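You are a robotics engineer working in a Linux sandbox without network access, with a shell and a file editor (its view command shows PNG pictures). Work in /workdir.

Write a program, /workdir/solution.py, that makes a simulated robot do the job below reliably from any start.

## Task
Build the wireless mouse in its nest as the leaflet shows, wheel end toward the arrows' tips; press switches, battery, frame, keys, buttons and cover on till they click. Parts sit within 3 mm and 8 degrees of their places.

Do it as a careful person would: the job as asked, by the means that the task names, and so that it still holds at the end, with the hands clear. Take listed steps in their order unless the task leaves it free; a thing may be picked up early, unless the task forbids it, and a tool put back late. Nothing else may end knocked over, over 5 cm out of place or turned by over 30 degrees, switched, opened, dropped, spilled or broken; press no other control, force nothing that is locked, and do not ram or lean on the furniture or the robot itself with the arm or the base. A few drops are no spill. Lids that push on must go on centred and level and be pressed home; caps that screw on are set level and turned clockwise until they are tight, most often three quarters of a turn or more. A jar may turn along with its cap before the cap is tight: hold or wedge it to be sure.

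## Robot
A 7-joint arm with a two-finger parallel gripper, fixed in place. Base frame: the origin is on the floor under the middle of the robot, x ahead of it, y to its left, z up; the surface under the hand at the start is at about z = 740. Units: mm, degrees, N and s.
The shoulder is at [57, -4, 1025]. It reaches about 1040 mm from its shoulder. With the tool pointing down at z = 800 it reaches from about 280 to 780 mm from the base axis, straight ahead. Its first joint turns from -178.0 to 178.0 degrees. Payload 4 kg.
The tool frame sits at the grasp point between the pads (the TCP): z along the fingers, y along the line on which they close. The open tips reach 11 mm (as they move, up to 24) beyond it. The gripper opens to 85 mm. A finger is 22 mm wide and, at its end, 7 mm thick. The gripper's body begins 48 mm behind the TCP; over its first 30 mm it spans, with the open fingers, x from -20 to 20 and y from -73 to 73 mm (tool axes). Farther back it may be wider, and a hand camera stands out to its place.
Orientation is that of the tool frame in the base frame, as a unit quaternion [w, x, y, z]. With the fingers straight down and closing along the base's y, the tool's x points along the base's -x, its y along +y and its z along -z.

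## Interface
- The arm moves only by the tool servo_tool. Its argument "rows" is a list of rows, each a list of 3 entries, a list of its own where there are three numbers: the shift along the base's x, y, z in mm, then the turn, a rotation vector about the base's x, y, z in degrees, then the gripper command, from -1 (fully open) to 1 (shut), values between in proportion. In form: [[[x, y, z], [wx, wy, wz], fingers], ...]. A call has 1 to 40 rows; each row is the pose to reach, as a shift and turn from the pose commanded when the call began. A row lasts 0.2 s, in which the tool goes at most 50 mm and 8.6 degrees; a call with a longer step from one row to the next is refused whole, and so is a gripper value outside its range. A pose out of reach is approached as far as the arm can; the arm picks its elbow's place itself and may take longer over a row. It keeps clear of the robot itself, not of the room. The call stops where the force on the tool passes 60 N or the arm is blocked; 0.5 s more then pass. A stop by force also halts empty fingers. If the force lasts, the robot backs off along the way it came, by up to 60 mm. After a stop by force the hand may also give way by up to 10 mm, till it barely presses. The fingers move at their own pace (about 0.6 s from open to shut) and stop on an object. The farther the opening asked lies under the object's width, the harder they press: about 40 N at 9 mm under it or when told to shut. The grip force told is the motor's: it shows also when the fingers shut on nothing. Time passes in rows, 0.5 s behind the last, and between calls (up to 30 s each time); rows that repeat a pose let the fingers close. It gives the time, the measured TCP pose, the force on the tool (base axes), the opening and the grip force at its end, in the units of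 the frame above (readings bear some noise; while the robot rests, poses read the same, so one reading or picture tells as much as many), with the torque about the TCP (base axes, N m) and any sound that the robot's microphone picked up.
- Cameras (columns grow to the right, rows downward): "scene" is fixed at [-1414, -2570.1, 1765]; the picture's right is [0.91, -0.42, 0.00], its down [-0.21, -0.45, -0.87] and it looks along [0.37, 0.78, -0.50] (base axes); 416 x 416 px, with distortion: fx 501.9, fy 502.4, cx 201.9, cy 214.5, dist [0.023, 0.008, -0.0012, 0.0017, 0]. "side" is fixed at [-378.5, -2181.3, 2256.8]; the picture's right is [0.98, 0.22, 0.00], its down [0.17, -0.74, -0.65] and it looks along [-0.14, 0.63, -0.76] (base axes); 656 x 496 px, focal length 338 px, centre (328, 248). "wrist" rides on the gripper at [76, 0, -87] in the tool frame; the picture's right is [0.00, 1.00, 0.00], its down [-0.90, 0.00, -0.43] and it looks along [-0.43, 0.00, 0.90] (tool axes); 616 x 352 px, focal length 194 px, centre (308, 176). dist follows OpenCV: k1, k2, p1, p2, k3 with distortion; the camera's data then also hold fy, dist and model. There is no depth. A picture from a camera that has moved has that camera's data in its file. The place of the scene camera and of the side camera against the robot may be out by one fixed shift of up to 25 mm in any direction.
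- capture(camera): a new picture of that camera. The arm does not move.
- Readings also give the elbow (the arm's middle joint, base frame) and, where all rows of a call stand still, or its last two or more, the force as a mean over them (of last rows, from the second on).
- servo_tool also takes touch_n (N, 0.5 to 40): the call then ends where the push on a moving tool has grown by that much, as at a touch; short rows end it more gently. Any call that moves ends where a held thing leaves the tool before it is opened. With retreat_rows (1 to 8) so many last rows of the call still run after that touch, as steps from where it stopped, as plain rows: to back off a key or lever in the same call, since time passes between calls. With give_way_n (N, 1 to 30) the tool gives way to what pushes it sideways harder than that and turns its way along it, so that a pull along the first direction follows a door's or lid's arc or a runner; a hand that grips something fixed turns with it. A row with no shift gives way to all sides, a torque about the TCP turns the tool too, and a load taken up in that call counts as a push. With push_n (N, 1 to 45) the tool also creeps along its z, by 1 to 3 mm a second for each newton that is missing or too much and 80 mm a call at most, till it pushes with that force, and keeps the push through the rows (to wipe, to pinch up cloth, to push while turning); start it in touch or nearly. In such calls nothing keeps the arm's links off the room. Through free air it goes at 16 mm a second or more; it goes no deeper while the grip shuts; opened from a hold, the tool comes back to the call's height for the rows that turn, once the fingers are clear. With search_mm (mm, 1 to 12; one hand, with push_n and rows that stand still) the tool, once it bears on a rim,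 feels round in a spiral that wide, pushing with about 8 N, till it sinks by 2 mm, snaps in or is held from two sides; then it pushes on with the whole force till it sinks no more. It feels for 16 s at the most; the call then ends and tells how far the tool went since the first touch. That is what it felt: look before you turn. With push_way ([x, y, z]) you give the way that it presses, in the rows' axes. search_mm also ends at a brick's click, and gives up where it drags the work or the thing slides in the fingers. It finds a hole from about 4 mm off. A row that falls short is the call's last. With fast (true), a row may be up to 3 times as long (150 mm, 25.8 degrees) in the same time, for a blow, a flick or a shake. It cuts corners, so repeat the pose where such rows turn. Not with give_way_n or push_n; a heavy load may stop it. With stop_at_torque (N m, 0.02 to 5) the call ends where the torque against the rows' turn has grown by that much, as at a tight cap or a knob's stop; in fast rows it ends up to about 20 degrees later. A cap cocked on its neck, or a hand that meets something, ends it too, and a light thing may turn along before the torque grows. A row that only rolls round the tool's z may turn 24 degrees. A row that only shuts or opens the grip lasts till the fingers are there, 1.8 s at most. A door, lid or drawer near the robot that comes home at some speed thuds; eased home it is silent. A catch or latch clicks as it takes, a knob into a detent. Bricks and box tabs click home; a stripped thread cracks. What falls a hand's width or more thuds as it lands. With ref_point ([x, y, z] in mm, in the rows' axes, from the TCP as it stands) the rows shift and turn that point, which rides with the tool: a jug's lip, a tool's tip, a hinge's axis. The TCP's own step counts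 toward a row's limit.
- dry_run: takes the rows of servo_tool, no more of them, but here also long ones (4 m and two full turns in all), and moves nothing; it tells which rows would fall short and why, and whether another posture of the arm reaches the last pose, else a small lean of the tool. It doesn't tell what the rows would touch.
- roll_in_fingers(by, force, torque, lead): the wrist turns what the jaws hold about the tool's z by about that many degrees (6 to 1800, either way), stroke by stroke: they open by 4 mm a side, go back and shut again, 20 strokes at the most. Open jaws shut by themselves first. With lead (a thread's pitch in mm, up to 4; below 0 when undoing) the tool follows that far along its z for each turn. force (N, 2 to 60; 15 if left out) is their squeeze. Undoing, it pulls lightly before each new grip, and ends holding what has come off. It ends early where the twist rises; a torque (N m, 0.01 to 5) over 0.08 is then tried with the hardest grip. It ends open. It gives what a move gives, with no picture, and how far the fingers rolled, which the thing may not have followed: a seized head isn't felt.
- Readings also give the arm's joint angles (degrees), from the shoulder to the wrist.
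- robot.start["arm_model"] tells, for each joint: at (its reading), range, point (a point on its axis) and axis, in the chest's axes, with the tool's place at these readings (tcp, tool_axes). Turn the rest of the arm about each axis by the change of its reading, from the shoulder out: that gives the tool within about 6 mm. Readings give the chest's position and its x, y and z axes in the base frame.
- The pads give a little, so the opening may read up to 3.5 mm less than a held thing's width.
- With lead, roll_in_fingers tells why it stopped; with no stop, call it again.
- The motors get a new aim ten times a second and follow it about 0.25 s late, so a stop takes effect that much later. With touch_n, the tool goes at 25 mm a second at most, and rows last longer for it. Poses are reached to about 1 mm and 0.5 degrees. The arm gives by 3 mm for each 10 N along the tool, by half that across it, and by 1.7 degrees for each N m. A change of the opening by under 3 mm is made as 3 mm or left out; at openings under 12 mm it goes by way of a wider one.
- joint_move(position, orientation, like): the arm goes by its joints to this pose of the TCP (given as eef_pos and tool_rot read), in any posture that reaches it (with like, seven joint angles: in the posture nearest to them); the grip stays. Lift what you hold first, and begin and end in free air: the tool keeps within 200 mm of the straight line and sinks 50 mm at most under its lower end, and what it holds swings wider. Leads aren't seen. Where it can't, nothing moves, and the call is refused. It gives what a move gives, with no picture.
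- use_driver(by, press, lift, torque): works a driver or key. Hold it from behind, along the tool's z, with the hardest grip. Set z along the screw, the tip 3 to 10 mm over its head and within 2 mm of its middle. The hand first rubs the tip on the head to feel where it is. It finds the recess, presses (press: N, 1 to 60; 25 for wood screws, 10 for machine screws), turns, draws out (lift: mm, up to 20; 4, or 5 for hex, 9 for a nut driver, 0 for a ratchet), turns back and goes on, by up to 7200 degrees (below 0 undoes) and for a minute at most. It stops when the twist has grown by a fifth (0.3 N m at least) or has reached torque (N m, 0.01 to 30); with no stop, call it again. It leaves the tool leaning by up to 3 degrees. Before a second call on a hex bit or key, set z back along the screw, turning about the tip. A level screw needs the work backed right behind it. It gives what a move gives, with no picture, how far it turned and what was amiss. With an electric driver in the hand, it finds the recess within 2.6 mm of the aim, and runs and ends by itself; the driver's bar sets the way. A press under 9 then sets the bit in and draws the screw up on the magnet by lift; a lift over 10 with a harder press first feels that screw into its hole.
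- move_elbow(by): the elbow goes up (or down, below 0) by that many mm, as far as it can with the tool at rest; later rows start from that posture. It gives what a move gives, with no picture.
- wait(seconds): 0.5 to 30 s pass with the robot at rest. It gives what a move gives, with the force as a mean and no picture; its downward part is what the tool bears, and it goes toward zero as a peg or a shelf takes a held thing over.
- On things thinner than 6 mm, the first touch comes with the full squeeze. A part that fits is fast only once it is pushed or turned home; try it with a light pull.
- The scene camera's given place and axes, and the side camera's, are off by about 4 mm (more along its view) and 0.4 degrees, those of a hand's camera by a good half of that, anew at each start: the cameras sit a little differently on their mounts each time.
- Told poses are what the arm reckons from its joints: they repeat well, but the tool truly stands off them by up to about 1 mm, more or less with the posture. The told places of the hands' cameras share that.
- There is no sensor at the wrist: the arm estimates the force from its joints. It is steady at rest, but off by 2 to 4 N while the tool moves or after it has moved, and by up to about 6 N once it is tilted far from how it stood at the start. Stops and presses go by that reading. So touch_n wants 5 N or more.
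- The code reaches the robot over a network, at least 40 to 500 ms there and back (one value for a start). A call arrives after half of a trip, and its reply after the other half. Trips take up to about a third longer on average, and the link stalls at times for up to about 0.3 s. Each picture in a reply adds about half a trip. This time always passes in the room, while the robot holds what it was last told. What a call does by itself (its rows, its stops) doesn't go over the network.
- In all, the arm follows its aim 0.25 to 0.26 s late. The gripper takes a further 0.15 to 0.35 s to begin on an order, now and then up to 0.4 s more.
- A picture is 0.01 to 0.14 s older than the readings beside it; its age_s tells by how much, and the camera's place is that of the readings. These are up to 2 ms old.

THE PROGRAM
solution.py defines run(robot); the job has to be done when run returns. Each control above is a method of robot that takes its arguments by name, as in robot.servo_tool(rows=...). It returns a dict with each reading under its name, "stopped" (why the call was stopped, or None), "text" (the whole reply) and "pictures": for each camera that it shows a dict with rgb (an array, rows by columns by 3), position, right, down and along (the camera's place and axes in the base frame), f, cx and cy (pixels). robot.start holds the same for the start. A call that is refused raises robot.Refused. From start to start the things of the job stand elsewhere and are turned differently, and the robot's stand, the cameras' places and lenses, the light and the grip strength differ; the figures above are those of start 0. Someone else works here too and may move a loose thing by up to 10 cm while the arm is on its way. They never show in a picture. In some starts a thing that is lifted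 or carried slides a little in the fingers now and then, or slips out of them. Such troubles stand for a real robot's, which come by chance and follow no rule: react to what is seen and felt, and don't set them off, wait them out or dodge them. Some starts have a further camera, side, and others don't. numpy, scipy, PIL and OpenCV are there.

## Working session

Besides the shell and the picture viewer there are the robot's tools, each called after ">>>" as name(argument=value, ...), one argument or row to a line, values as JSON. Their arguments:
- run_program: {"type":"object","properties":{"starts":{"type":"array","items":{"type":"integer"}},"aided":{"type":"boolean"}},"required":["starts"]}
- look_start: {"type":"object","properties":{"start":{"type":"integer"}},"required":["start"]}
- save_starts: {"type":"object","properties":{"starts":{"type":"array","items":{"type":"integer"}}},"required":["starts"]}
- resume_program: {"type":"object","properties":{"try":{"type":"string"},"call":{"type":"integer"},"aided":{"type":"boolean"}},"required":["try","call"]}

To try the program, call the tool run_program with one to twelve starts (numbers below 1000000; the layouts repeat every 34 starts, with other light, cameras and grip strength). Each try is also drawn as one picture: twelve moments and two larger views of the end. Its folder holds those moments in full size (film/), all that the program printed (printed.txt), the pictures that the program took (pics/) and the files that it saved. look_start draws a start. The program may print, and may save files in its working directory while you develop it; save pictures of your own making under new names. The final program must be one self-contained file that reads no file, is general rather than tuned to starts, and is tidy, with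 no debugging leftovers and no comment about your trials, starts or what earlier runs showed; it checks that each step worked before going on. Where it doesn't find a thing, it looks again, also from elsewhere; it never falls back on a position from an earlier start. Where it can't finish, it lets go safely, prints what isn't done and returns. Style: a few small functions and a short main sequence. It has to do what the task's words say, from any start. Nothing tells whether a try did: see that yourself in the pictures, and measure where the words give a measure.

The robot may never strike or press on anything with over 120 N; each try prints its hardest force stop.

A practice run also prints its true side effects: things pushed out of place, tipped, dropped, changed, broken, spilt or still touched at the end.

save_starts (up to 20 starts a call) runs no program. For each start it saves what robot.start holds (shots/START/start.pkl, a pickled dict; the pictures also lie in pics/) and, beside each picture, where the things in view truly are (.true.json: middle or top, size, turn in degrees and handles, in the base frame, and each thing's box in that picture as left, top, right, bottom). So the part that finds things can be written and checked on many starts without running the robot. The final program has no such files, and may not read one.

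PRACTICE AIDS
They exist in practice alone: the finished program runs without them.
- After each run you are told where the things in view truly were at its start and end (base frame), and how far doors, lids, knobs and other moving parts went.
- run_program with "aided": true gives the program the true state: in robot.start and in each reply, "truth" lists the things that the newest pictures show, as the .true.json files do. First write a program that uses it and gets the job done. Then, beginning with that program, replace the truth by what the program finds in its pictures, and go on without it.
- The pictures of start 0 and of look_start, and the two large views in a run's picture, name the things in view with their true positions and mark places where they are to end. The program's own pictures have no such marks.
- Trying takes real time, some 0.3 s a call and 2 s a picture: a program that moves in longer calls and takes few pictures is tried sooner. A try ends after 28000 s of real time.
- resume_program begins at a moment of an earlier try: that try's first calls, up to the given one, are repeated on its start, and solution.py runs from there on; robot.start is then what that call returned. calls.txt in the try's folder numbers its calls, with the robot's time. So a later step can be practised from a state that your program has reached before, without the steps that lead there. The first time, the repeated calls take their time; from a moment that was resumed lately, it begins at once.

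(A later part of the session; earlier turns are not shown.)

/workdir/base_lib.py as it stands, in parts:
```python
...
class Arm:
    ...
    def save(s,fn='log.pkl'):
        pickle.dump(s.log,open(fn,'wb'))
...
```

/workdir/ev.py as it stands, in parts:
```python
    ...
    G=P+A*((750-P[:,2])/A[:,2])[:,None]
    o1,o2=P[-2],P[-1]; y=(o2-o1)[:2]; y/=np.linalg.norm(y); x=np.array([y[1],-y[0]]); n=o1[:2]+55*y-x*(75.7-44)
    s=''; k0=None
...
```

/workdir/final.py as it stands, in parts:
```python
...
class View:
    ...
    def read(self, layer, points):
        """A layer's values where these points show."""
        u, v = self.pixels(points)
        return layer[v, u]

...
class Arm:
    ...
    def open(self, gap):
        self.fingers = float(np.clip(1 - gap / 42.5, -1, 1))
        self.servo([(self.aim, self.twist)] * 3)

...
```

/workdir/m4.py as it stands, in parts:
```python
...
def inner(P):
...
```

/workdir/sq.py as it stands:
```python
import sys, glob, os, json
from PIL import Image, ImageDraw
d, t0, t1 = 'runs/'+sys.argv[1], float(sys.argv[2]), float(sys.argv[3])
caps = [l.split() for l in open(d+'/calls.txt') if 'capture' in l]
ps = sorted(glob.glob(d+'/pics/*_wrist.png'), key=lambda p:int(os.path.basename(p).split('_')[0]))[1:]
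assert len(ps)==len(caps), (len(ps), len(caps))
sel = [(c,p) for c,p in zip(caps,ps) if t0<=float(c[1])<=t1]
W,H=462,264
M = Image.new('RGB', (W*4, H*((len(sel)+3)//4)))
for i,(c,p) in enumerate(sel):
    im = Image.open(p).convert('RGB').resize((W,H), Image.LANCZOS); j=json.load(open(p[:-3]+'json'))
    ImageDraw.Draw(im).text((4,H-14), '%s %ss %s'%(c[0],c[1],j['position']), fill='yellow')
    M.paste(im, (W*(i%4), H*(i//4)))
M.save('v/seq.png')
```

View /workdir/v/all.png

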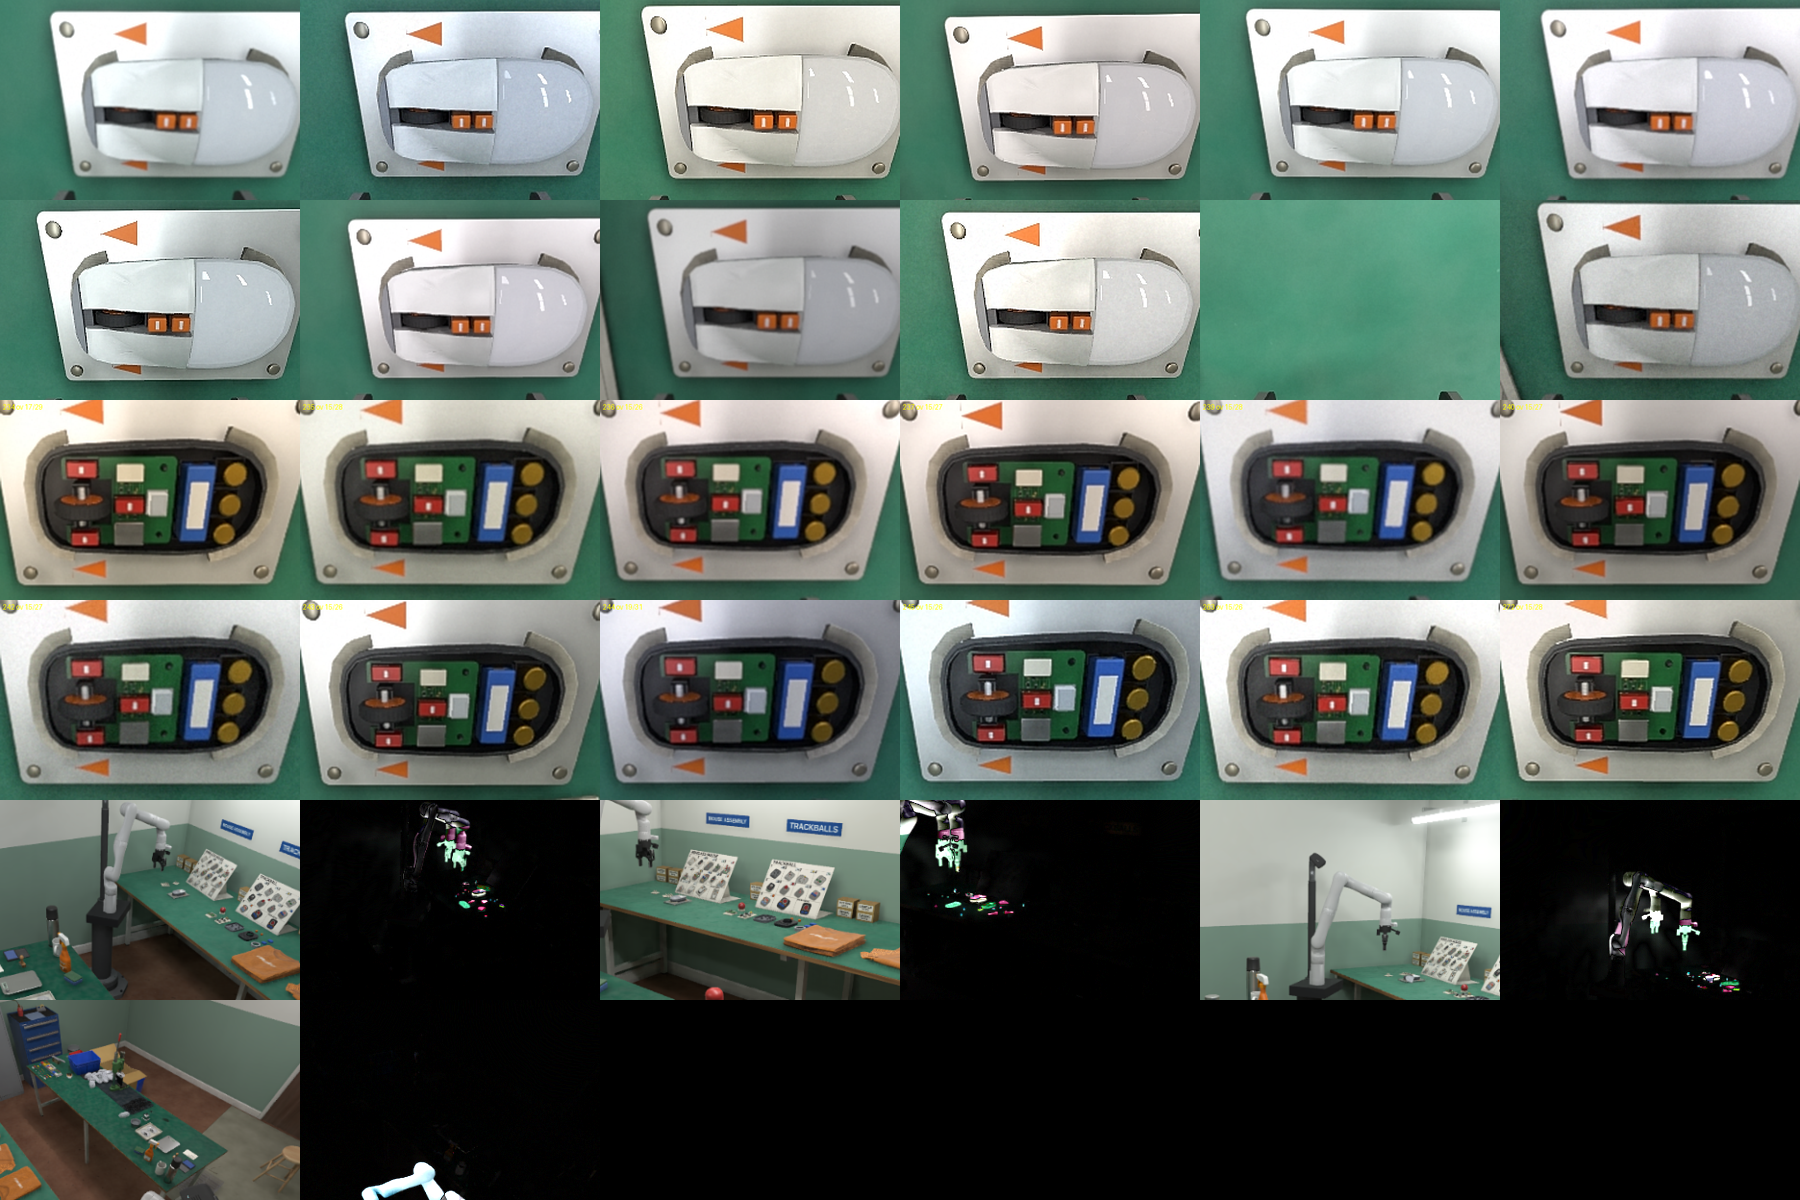

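```bash
cd /workdir && cat inner.py lfd.py
```

```text
import sys, glob, os, json, numpy as np
from PIL import Image, ImageDraw
ds = sorted(glob.glob('runs/%s_*' % sys.argv[1]))
W,H=440,290
M = Image.new('RGB', (W*4, H*3))
for i,d in enumerate(ds):
    ps = sorted(glob.glob(d+'/pics/*_wrist.png'), key=lambda p:int(os.path.basename(p).split('_')[0]))
    pos=lambda p:np.array(json.load(open(p[:-3]+'json'))['position'])
    last=pos(ps[-1]); ov=[p for p in ps if np.linalg.norm(pos(p)-last)<3]
    def red(p):
        a=np.asarray(Image.open(p).convert('RGB')).astype(float)[80:190,250:440]
        return ((a[...,0]>2.2*a[...,1])&(a[...,0]>2.0*a[...,2])&(a[...,2]>0.75*a[...,1])&(a[...,0]>80)).sum()
    r=[red(p) for p in ov]; k=max(j for j,v in enumerate(r) if v>0.55*max(r))
    im=Image.open(ov[k]).convert('RGB').crop((225,60,445,205)).resize((W,H),Image.LANCZOS)
    ImageDraw.Draw(im).text((4,4), d.split('start')[1]+' ov %d/%d'%(k,len(ov)), fill='yellow'); M.paste(im,(W*(i%4),H*(i//4)))
M.save('v/inner.png')
import sys, glob, json, numpy as np
from PIL import Image, ImageDraw
D=json.load(open('leaflets.json'))
ds = sorted(glob.glob('runs/%s_*' % sys.argv[1])); want=sys.argv[2:]
print('; '.join('%s: %s'%(d.split('start')[1],D[str(int(d.split('start')[1])%34)]) for d in ds))
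ds=[d for d in ds if d.split('start')[1] in want]
if ds:
  M=Image.new('RGB',(1200,400*len(ds)))
  for i,d in enumerate(ds):
    fs=sorted(glob.glob(d+'/film/*.png')); fs=[f for f in fs if f.split('/')[-1][0].isdigit()]
    a,b=[Image.open(f).convert('RGB').crop((120,0,520,400)) for f in (fs[0],fs[-1])]
    df=Image.fromarray(np.clip(abs(np.asarray(a).astype(int)-np.asarray(b))*3,0,255).astype(np.uint8))
    ImageDraw.Draw(a).text((4,4),d.split('start')[1],fill='red')
    for j,im in enumerate((a,b,df)): M.paste(im,(400*j,400*i))
  M.save('v/lfd.png')
```

```bash
cd /workdir && python - <<'F'
import re
s=open('inner.py').read()
s=s.replace("last=pos(ps[-1]); ov=","P=np.array([pos(p) for p in ps]); cnt=(np.linalg.norm(P[:,None]-P[None],axis=2)<3).sum(1); k=max(j for j in range(1,len(P)) if cnt[j]>8 and cnt[j-1]>8 and 60<np.linalg.norm(P[j]-P[j-1])<90); last=P[k]; ov=")
open('inner.py','w').write(s)
s=open('ev.py').read()
s=s.replace("o1,o2=P[-2],P[-1];","cnt=(np.linalg.norm(P[:,None]-P[None],axis=2)<3).sum(1); kk=max(j for j in range(1,len(P)) if cnt[j]>8 and cnt[j-1]>8 and 60<np.linalg.norm(P[j]-P[j-1])<90); o1,o2=P[kk-1],P[kk];")
open('ev.py','w').write(s)
F
rm v/inner.png; python inner.py 064; python ev.py 064 | grep 256; python - <<'F'
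from PIL import Image
import glob
a=Image.open('/workdir/v/inner.png')
M=Image.new('RGB',(1760,870+440)); M.paste(a,(0,0))
ps=sorted(glob.glob('/workdir/runs/064_start257/film/*.png')); print(ps[-3:])
f=Image.open('/workdir/runs/064_start257/film.png'); M.paste(f.crop((0,600,1280,1000)),(0,880))
M.save('/workdir/v/all.png')
F
```

```text
064_start256 O.....................O...HO......HO........HOO......HOO........HOO...H!5O.......HO....HO...HO..O.......HOO..O.......H!6OO..........HOO....O.............HOO....HOO...HOO......O.O....................................
['/workdir/runs/064_start257/film/09_1243s.png', '/workdir/runs/064_start257/film/10_1532s.png', '/workdir/runs/064_start257/film/11_1789s.png']
```

View /workdir/v/all.png

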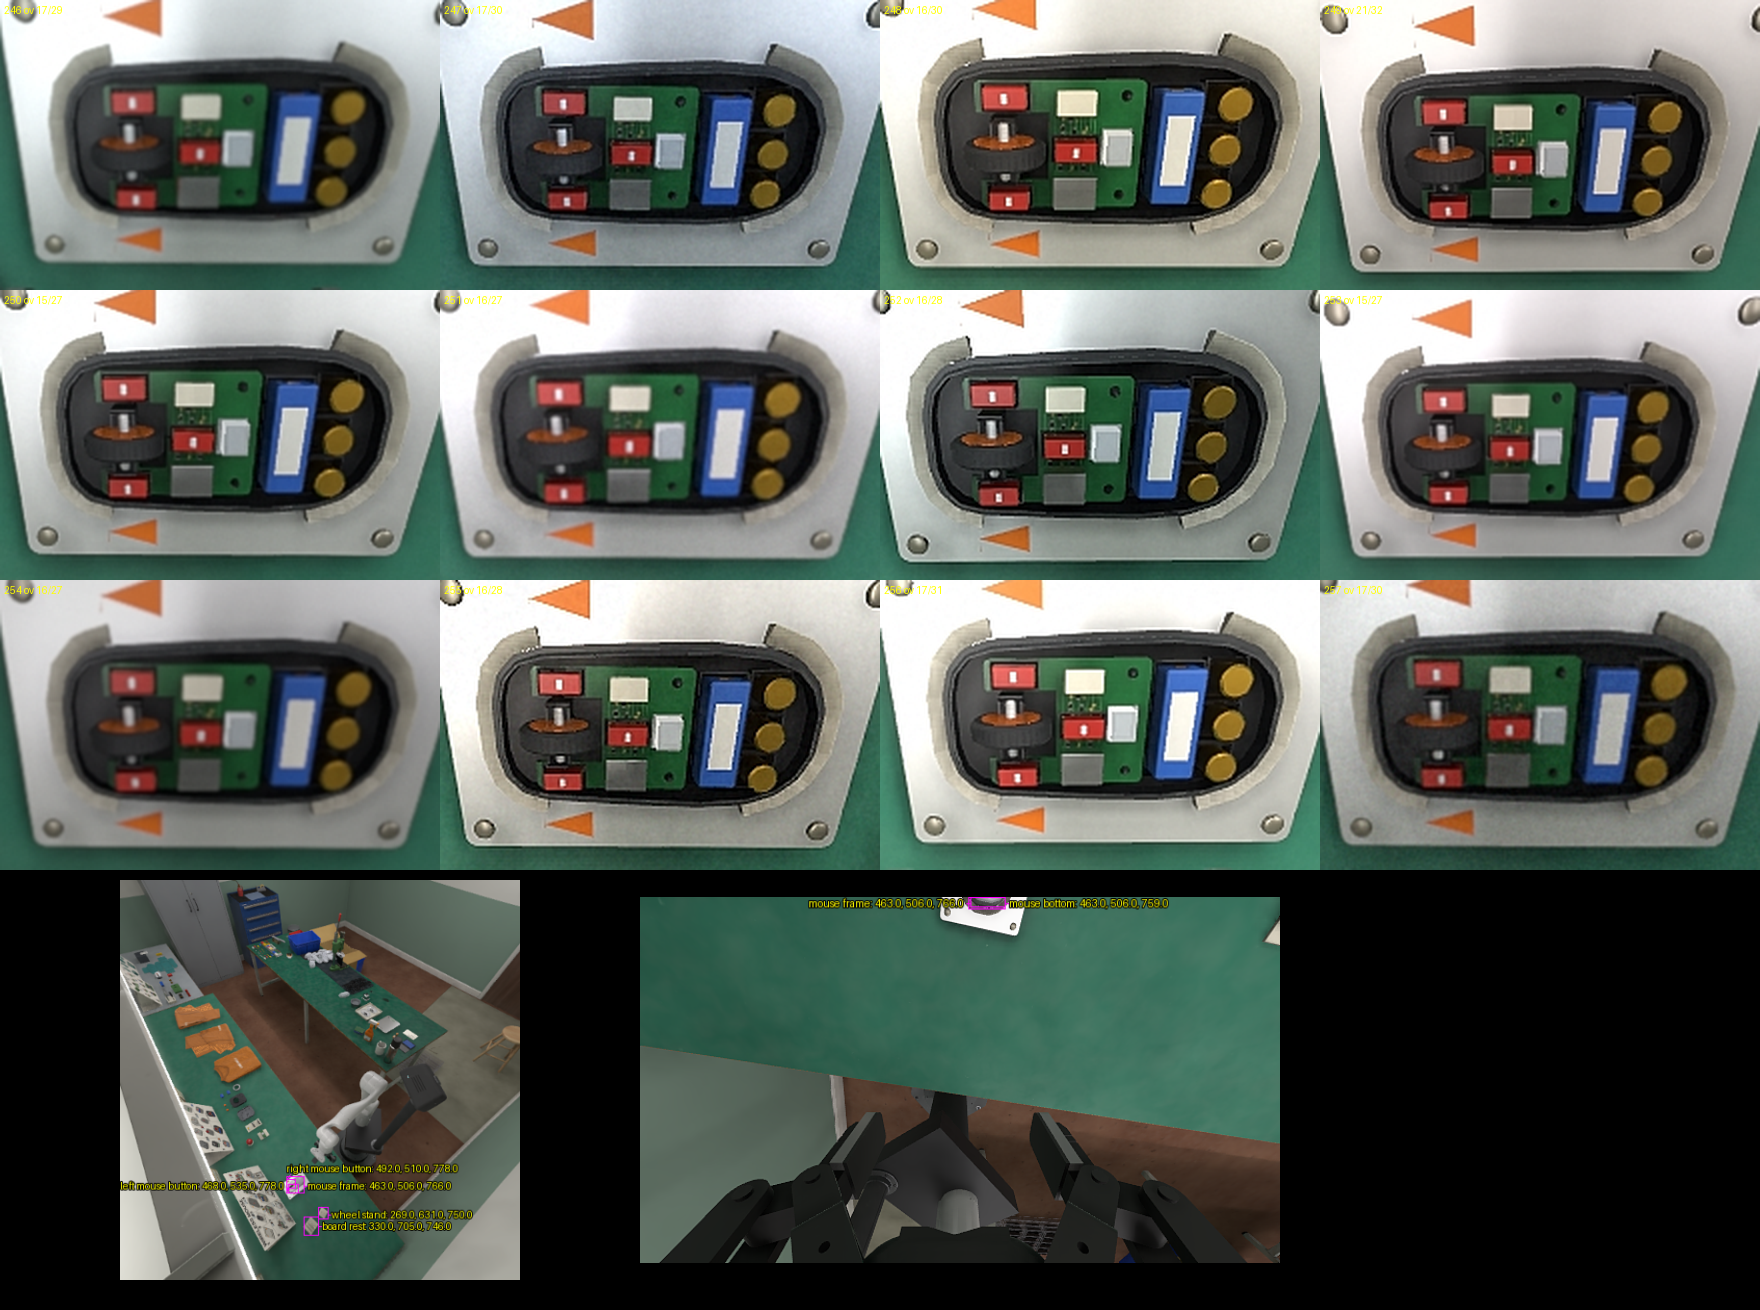

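```bash
cd /workdir && python - <<'F'
caps=[l.split() for l in open('runs/064_start255/calls.txt') if 'capture' in l]
print(' '.join(c[0]+':'+c[1] for c in caps[95:190]))
F
python sq.py 064_start255 845 925
```

```text
346:710.8 348:715.3 351:720.3 355:727.3 357:730.9 368:749.9 370:752.3 372:757.0 375:762.5 380:771.2 382:774.3 389:789.6 391:792.1 399:814.7 401:817.1 404:824.3 407:831.6 412:840.7 418:853.4 420:855.8 422:860.4 424:863.4 426:869.3 428:872.3 430:875.5 432:878.5 434:881.2 436:884.2 438:887.4 440:890.3 442:893.3 444:895.9 446:898.9 448:902.0 450:904.9 452:907.9 455:916.4 457:919.5 459:922.6 461:925.6 463:928.2 465:931.2 467:934.3 469:937.3 471:940.3 473:943.0 475:946.0 477:949.0 479:952.0 481:955.1 483:959.7 486:965.3 491:973.8 493:977.4 500:1006.6 520:1058.8 522:1061.7 526:1075.5 544:1132.0 546:1134.9 549:1141.8 554:1150.0 556:1154.7 565:1176.1 568:1180.8 576:1203.4 578:1205.9 580:1210.3 582:1214.5 585:1222.5 588:1227.2 603:1269.2 605:1271.9 608:1278.4 612:1285.2 614:1289.9 630:1318.5 632:1320.8 640:1344.3 642:1346.7 644:1350.5 647:1358.1 651:1365.1 667:1409.8 669:1412.3 672:1419.1 676:1426.0 678:1429.7 687:1448.0 689:1450.5 691:1454.4 694:1461.0 699:1469.3 701:1474.1 714:1495.4
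```

View /workdir/v/seq.png

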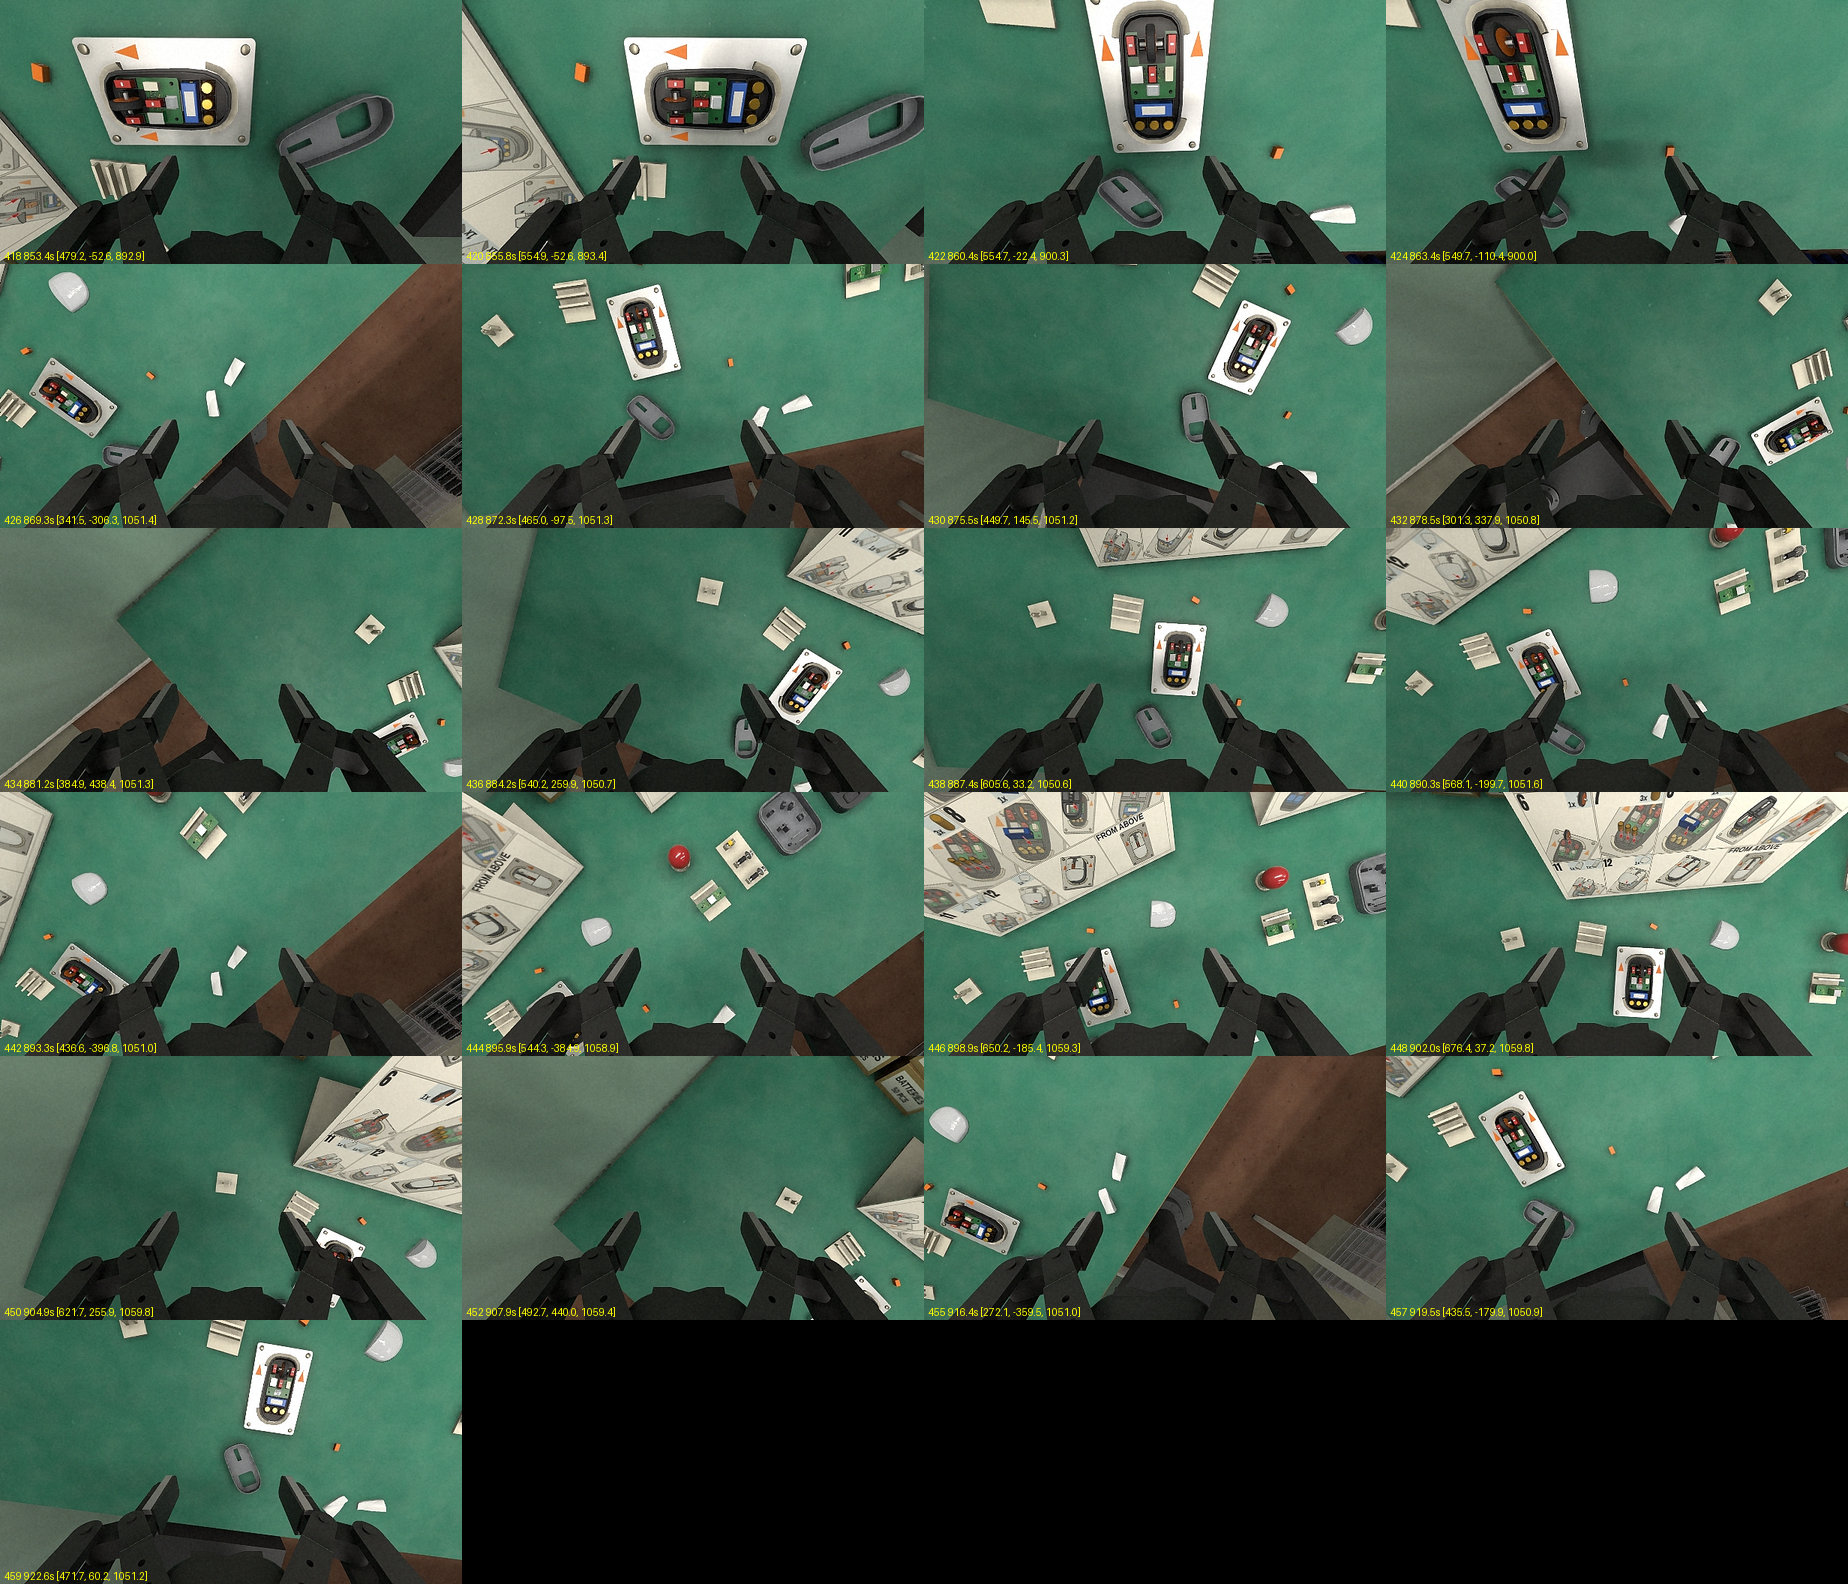

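```bash
cd /workdir && python sq.py 064_start255 958 1275
```

```text
(no output)
```

View /workdir/v/seq.png

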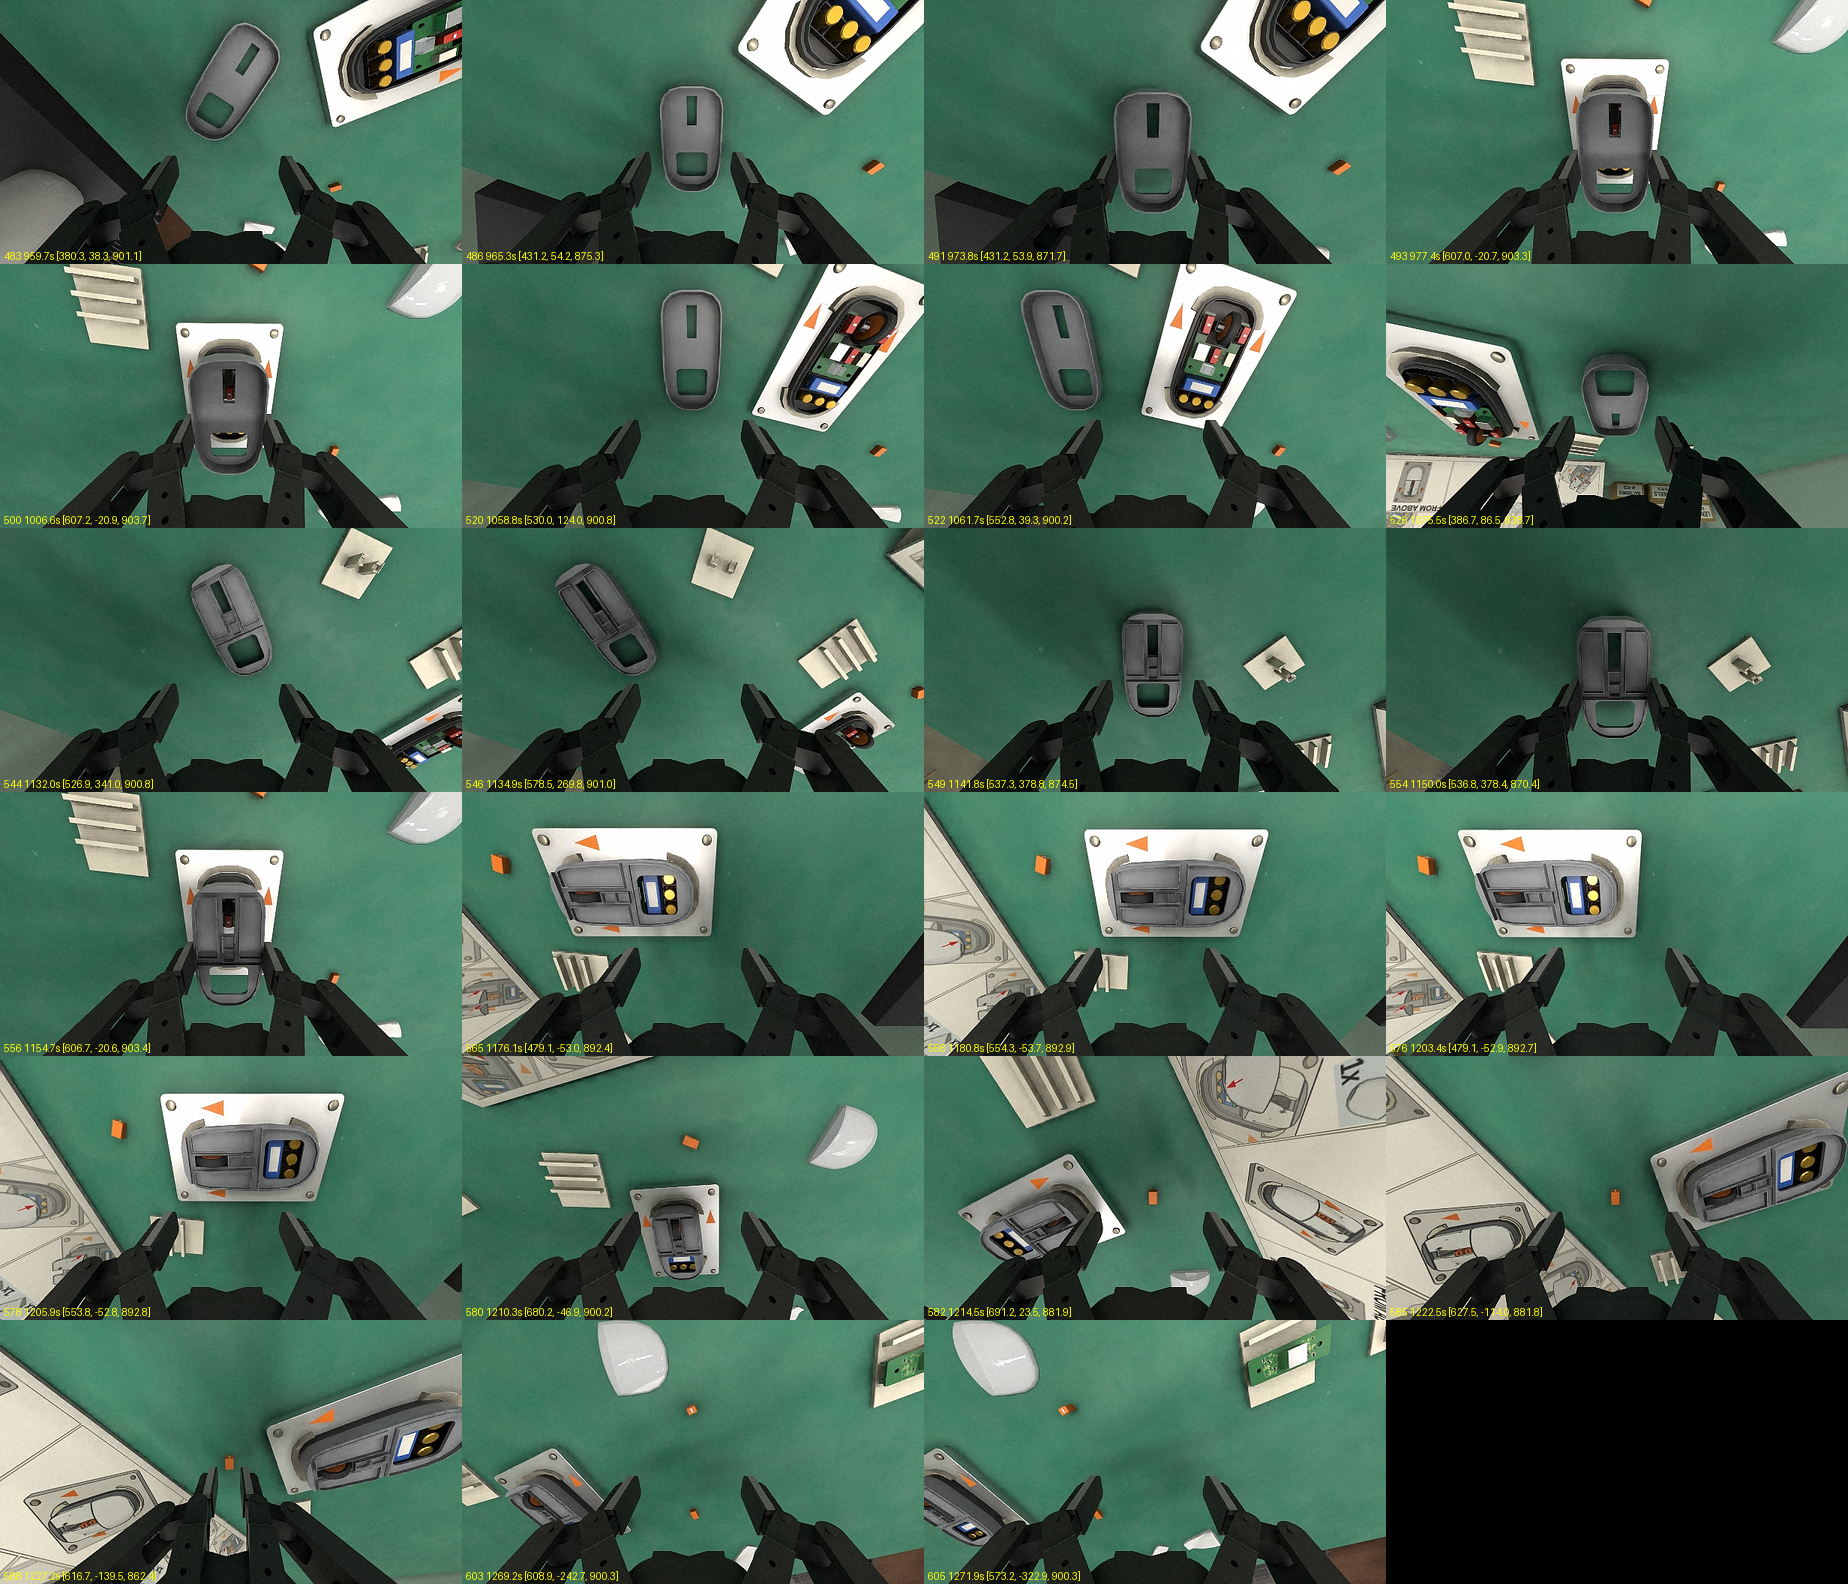

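```bash
cd /workdir; cat mk.sh src/dev.py src/x_dyn.py src/x_lost.py; cat ed.py; sed -n '/^def build/,$p' src/h_fit.py
```

```text
#!/bin/bash
# R="016_start5,160" X="DROP={3:1}" ./mk.sh [extra.py] : R resumes from a checkpoint, X = extra statement
cd /workdir; cat src/[a-k]_*.py $@ src/dev.py > solution.py
[ -n "$R" ] && echo "RESUME = ('${R%,*}', ${R#*,})" >> solution.py
[ -n "$X" ] && echo "$X" >> solution.py
python -c "import solution"


# ---- development wrapper
import pickle as _pk, builtins as _b, traceback as _tb
_out = None
def log(*x):
    global _out
    if _out is None: _out = open('out.txt', 'w')
    _out.write(' '.join(str(np.round(v, 2)) if isinstance(v, (float, np.ndarray, np.floating)) else str(v) for v in x) + '\n'); _out.flush()
np.set_printoptions(suppress=True, precision=2, linewidth=200)
RESUME = None
LAST = 99
DROP = {}
def sabotage(bench, step):
    k = STEPS.index(step); arm = bench.arm
    if DROP.get(k):
        DROP[k] -= 1
        rng = np.random.default_rng(int(arm.reading['clock'] * 10))
        goal = bench.nest @ shift(rng.uniform(-28, 28), rng.uniform(-50, 50), 42 + rng.uniform(0, 10)) @ turn(z=rng.uniform(-60, 60)) @ inv(arm.held)
        if rng.uniform() < 0.5: goal = raised(bench.nest @ step.place @ inv(arm.held), max(step.entry, 10) + 14 - rng.uniform(0, 10))
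        bench.travel(goal); let_go(arm, arm.gap + 15); arm.servo([(arm.aim, arm.twist)] * 3)
        raise Slip('DROPPED')
class Rec:
    def __init__(s, r):
        s._r = r; s.start = r.start; s.Refused = r.Refused; s.n = 0; s.f = open('rec.pkl', 'wb'); s.truth = r.start.get('truth')
        _pk.dump(('start', {}, s.start), s.f)
    def __getattr__(s, name):
        def call(**kw):
            out = getattr(s._r, name)(**kw); s.n += 1
            if out.get('truth') is not None: s.truth = out['truth']
            _pk.dump((name, kw, out), s.f); s.f.flush()
            return out
        return call
def checkpoint(bench, k):
    a = {n: v for n, v in vars(bench.arm).items() if n != 'robot'}
    b = {n: v for n, v in vars(bench).items() if n != 'arm'}
    b['fitted'] = None; b['left'] = [(p.name, l) for p, l in bench.left]
    b['reference'] = [{n: (v.astype(np.float16) if n in ('rgb', 'colour') else v) for n, v in vars(r).items() if n in ('rgb', 'colour', 'focal', 'centre', 'size', 'tool', 'camera')} for r in bench.reference]
    _pk.dump((k, a, b), open('ck_%d.pkl' % REC.n, 'wb'))
def resumed():
    k, a, b = _pk.load(open('/workdir/runs/%s/ck_%d.pkl' % RESUME, 'rb'))
    REC.n = RESUME[1]
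    for _ in range(REC.n): _pk.dump(('skip', {}, {}), REC.f)
    arm = Arm.__new__(Arm); vars(arm).update(a); arm.robot = REC; arm.clicks = sum(s.press is not None for s in STEPS[:k])
    bench = Bench(arm); vars(bench).update(b)
    bench.fitted = STEPS[:k]
    if isinstance(b['reference'], list):
        bench.reference = [View.__new__(View) for _ in range(2)]
        for r, o in zip(bench.reference, b['reference']): vars(r).update(o); r.rgb = r.rgb.astype(np.float32); r.colour = r.colour.astype(np.float32)
    else: bench.remember(bench.overview())
    bench.left = [l for l in bench.left if isinstance(l, tuple)]; bench.left = [(PARTS[[p.name for p in PARTS].index(n)], l) for n, l in bench.left]
    log('####'); build(bench, k)
_run = run
def run(robot):
    global REC
    REC = Rec(robot)
    try: resumed() if RESUME else _run(REC)
    except (Exception, SystemExit): log(_tb.format_exc()); print(_tb.format_exc()[-150:])
_NM={'bottom':'mouse bottom','lens':'sensor lens','board':'mouse board','switch':'micro switch','wheel':'scroll wheel','weight':'brass weight','battery':'battery pack','frame':'mouse frame','key':'speed key','left button':'left mouse button','right button':'right mouse button','cover':'palm cover'}
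def truth(part, pose):
    c = apply(pose, (part.shape.corners.min(0) + part.shape.corners.max(0)) / 2)
    T = [t for t in (REC.truth or []) if t['name'] == _NM[part.name]]
    if not T: return 'T-'
    t = min(T, key=lambda t: np.linalg.norm(c - t['centre']))
    return 'T%s y%.0f t%s z%s' % (np.round(c - t['centre'], 1), wrap(bearing(pose[:, 1]) - 90 - t['yaw']), t['tilt'], t['foot_top_z'])
def extra(r):
    known = ('stopped', 'text', 'clock', 'eef_pos', 'tool_rot', 'wrist_force', 'moment', 'finger_gap', 'grasp_force', 'joint angles', 'elbow', "joints allow a turn about the tool's z of", 'chest position', 'chest axes', 'truth', 'pictures')
    return [(k, v) for k, v in r.items() if k not in known and not k.startswith(('stopped in', 'mean force', 'stops so'))] + [l for l in r['text'].split('\n') if l.split(':')[0] not in r]
def run(robot):
    a = Arm(robot); sc, q = find_nest(robot.start['pictures']['wrist']); a.home(0)
    r, az = np.hypot(*(q[:2] - AXIS)), bearing(q[:2] - AXIS)
    def err(): return (reading_pose(a.last) - a.aim)[:3, 3]
    def wait(t=.5): a.last = robot.wait(seconds=t); return err()
    def rows(R):
        a.last = robot.servo_tool(rows=[[list(map(float, v)), [0, 0, 0], a.g] for v in R]); a.aim = shift(*R[-1]) @ a.aim; return err()
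    for rel, back, z, lean in ((0, 25, 830, 0), (0, 70, 795, 0), (90, 50, 800, 0), (170, 25, 830, 0), (170, 60, 795, 0), (-90, 50, 800, 0), (0, 25, 900, 0), (0, 70, 810, 25)):
        h = az + rel; c = q[:2] - np.array([np.cos(np.radians(h)), np.sin(np.radians(h))]) * back
        a.move(hand(*c, z, h, lean)); log(' settle', err(), wait(), wait(), wait(1)); a.look(); log(' after', wait())
    a.move(hand(*q[:2], 830, az)); wait()
    for ax in np.eye(3):
        p0 = reading_pose(a.last)[:3, 3]; out = []
        for s in [1] * 7 + [-1] * 9:
            rows([ax * .25 * s] * 2); out.append((reading_pose(a.last)[:3, 3] - p0) @ ax)
        log('steps', np.array(out))
    rng = np.random.default_rng(0)
    for k in range(6):
        a.move(hand(*(q[:2] + rng.uniform(-30, 30, 2)), 830, az + rng.uniform(-90, 90))); e0 = wait()
        e1 = rows([[0, 0, -z] for z in (5, 10, 15, 20, 20)]); e2 = rows([[0, 0, -z] for z in (2, 4, 6, 8, 8)]); e3 = rows([[0, 0, -z] for z in (1, 2, 3, 4, 4)])
        e4 = rows([np.array([1, 1, 0]) * s for s in (2, -1.6, 1.2, -.8, .5, -.3, 0, 0)])
        log('down', e0, e1, e2, e3, 'dither', e4)

# dev: resume right after a slip
_pick0 = pick_up; _once = [1]
def pick_up(bench, *a):
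    if _once and _once.pop():
        arm = bench.arm; arm.reading = REC.start; arm.aim = arm.tool; arm.fingers = 1.0; arm.twist = arm.polar(arm.aim)[3]
        raise Slip("resumed")
    return _pick0(bench, *a)
def sub(f,a,b):
    f='/workdir/src/'+f; s=open(f).read(); assert s.count(a)==1,(f,s.count(a),a); open(f,'w').write(s.replace(a,b))
def between(f,a,b,new):
    f='/workdir/src/'+f; s=open(f).read(); i=s.index(a); j=s.index(b,i) if b else len(s); open(f,'w').write(s[:i]+new+s[j:])
def build(bench, first=0):
    try:
        if not first:
            prepare(bench)
        for k, step in enumerate(STEPS):
            if k >= first and k < LAST:
                checkpoint(bench, k)
                install(bench, step)
        print("The mouse is built." if bench.spare_clicks() >= 0 else "All parts are in, but one of them hasn't clicked home.")
    except Missing as reason:
        log("GAVE UP", reason)
        print(f"Stopped: {reason}. Not fitted:", ", ".join(step.part.name for step in STEPS[len(bench.fitted):]))
    park(bench)


def run(robot):
    build(Bench(Arm(robot)))
```

```bash
cd /workdir && cat src/x_board.py bd.py; sed -n '/^def changes/,/^def finds/p' src/*.py; sed -n '/^def recover/,/^def prepare/p' src/h_fit.py; grep -n "^def examine\b\|^def changes\|^def locate" src/*.py
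```

```text
def build(bench, first=0):
    """dev: the board is turned over in the air and dropped by its rest, on the table and on the nest"""
    global free_spot
    if not first:
        prepare(bench)
        for k in range(2):
            checkpoint(bench, k); install(bench, STEPS[k])
    checkpoint(bench, 2)
    arm, step, spot0, near, rest = bench.arm, STEPS[2], free_spot, None, None
    rng = np.random.default_rng(int(bench.nest[0, 3] * 1000 + bench.nest[1, 3]) // 5000 + SEED)
    for where in WHERE:
        log('== drop', where, 'call', REC.n); bench.failed = []
        try:
            for _ in range(3):
                pose, view = locate(bench, BOARD, near)
                rest = pose[:3, 3] if rest is None else rest
                grasp = easiest(bench, view, BOARD, pose, list(moving_holds(BOARD, pose, -30)))
                if grasp: break
                pick_up(bench, BOARD, step.hold, near); set_down(bench, 0); near = bench.left[-1][1]
            take(bench, grasp, view)
            def free_spot(bench, lean):
                if where == 'table':
                    tool, spot = spot0(bench, lean)
                    return raised(tool, 30), spot
                for _ in range(200):
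                    p = rest + [*rng.uniform(-42, 42, 2), 0] if where == 'rest' else apply(bench.nest, [*rng.uniform([-60, -80], [60, 50]), 0])
                    tool = hand(0, 0, 0, bearing(p - arm.shoulder) + rng.uniform(-25, 25), lean)
                    c = apply(tool @ arm.held, BOARD.shape.corners)
                    tool = shift(*np.r_[p[:2], bench.table + 50] - np.r_[c.mean(0)[:2], c[:, 2].min()]) @ tool
                    if bench.allows(tool) and bench.allows(raised(tool, 65)) and arm.reaches(raised(tool, 105)): return tool, p
                raise Trouble('no drop pose')
            set_down(bench, rng.uniform(58, 68))
        except Trouble as t:
            log('  TROUBLE before', t)
        free_spot = spot0
        lost = bench.left.pop()[1] if bench.left else rest
        r, a = arm.polar(shift(*lost[:2] + rng.uniform(-45, 45, 2)))[:2]
        with contextlib.suppress(Trouble): bench.travel(arm.unpolar(np.clip(r, 380, 640), a, bench.table + 110))
        for attempt in range(1, 13):
            try:
                near = recover(bench, step, False); pick_up(bench, BOARD, step.hold, near)
                log('  NOTE rescued in', attempt)
                set_down(bench, 0); near = bench.left[-1][1]; break
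            except Trouble as t:
                log('  TROUBLE', REC.n, t, 'in nest', (inv(bench.nest) @ arm.tool @ shift(z=tip_depth(arm.gap)))[:3, 3], arm.reading['stopped'])
            except Missing as t:
                log('  NOTE NOT RESCUED', t); return park(bench)
        else: log('  NOTE NOT RESCUED'); break
    park(bench)
WHERE = ('rest', 'table', 'nest', 'rest', 'nest'); SEED = 0
import glob,sys,re
for f in sorted(glob.glob('runs/%s*/out.txt'%sys.argv[1])):
    print('#',f[5:-8]); t=open(f).read()
    for blk in t.split('== drop')[1:]:
        L=blk.split('\n'); out=[L[0].strip()]; on=False
        for l in L[1:]:
            on=on or 'changed' in l
            m=re.search(r'(examine board \w+ \d|on nest) (\S+) .*T(\[[^\]]*\] y\S+ t\d+|-)',l)
            if m and on: out.append('%s %s %s'%(m.group(1).replace('examine board ','')[:5],m.group(2),re.sub(r' +',' ',m.group(3))))
            if 'TROUBLE' in l or 'NOTE r' in l or 'NOT RES' in l or 'Error' in l: out.append(l.strip().split(' in nest')[0][:60])
        print('  ',' | '.join(out)[:int(sys.argv[2]) if len(sys.argv)>2 else 330], '...'+out[-1] if len(' | '.join(out))>330 else '')
def changes(bench, view, before):
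    """A mask of the largest patch in which the nest looks other than before."""
    pixels = np.indices(view.size).T.reshape(-1, 2)
    points = view.ground(pixels, bench.nest[2, 3] + 4).reshape(*view.thing.shape, 3)
    old, near = before.read(before.colour, points), np.ones((3, 3))
    change = np.maximum(view.colour - 1.08 * cv2.dilate(old, near), 0.92 * cv2.erode(old, near) - view.colour).max(2)
    dazzled = np.minimum(view.rgb, before.read(before.rgb, points)).min(2) > 205
    changed = cv2.morphologyEx(((change > 0.06) & ~dazzled & view.open).astype(np.uint8), cv2.MORPH_OPEN, np.ones((3, 3)))
    _, labels = cv2.connectedComponents(cv2.dilate(changed, np.ones((7, 7))))
    return (changed > 0) & (labels == np.bincount(labels[(changed > 0) & bench.on_nest(points)], minlength=1).argmax())


def examine_nest(bench, part):
    """Looks for the part where the nest has changed since the last step; gives its pose and a view, or None."""
    views = bench.overview()
    masks = [changes(bench, view, before) for view, before in zip(views, bench.reference)]
    log("  changed", [mask.sum() for mask in masks])
    if min(mask.sum() for mask in masks) < 50:
        return None
    rays = np.array([[view.ground(np.argwhere(mask)[:, ::-1], bench.nest[2, 3] + z).mean(0) for z in range(-7, 50)]
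                     for view, mask in zip(views, masks)])
    middle = rays[:, np.linalg.norm(rays[0] - rays[1], axis=1).argmin()].mean(0)
    for view, mask in zip(views, masks):
        view.open &= cv2.dilate(mask.astype(np.uint8), np.ones((int(part.size.max() / 2) + 3,) * 2)) > 0
        view.others = np.zeros_like(mask)

    def overlap(pose):
        outlines = np.array([silhouette(view, part, pose, 0) & view.open for view in views])
        return (outlines & masks).sum() / (outlines | masks).sum()

    pose, score = search_tilted(bench, part, views, middle, overlap)
    log("  on nest", score, overlap(pose), apply(inv(bench.nest), middle), apply(inv(bench.nest) @ pose, part.middle), bearing(pose[:, 1]) - 90, pose[2, :3], truth(part, pose))
    return (pose, views[0]) if score > 0.3 and overlap(pose) > 0.22 else None


def finds(bench, part, near):
def recover(bench, step, may_stay):
    """After a mishap: gets the part onto the table, and gives the point about which it should be.

    If it may stay, and lies in its place, it is left there and no point is given.
    """
    arm, part = bench.arm, step.part
    if not arm.part:
        bench.left.append((part, np.r_[arm.tool[:2, 3], bench.table]))
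        withdraw(bench)
        if bench.spare_clicks() > 0:
            return None
        if not (found := examine_nest(bench, part)):
            return bench.left[-1][1]
        pose, view = found
        if may_stay and lies_in_place(bench, step, pose, view):
            log("  NOTE stays")
            return None
        take(bench, easiest(bench, view, part, pose, moving_holds(part, pose, 30), range(-45, 46, 15)), view)
    return put_back(bench)


def install(bench, step):
    """Takes a part and fits it, over again if something goes wrong."""
    log("==", step.part.name, "call", REC.n)
    bench.failed = []
    for attempt in range(20):
        try:
            near = recover(bench, step, may_stay=attempt % 2) if attempt else None
            if near is not None or not attempt:
                press_again(bench)
                pick_up(bench, step.part, step.hold, near)
                sabotage(bench, step)
                insert(bench, step)
            views = check_seated(bench, step)
            bench.fitted.append(step)
            return bench.remember(views)
        except Trouble as trouble:
            log("  TROUBLE", REC.n, trouble, "t", bench.arm.reading["clock"], "in nest", (inv(bench.nest) @ bench.arm.tool)[:3, 3])
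            reason = trouble
    raise Missing(f"the {step.part.name} couldn't be fitted: {reason}")


def prepare(bench):
src/g_handle.py:74:def examine(bench, part, point, lost=False):
src/g_handle.py:137:def changes(bench, view, before):
src/g_handle.py:191:def locate(bench, part, near):
```

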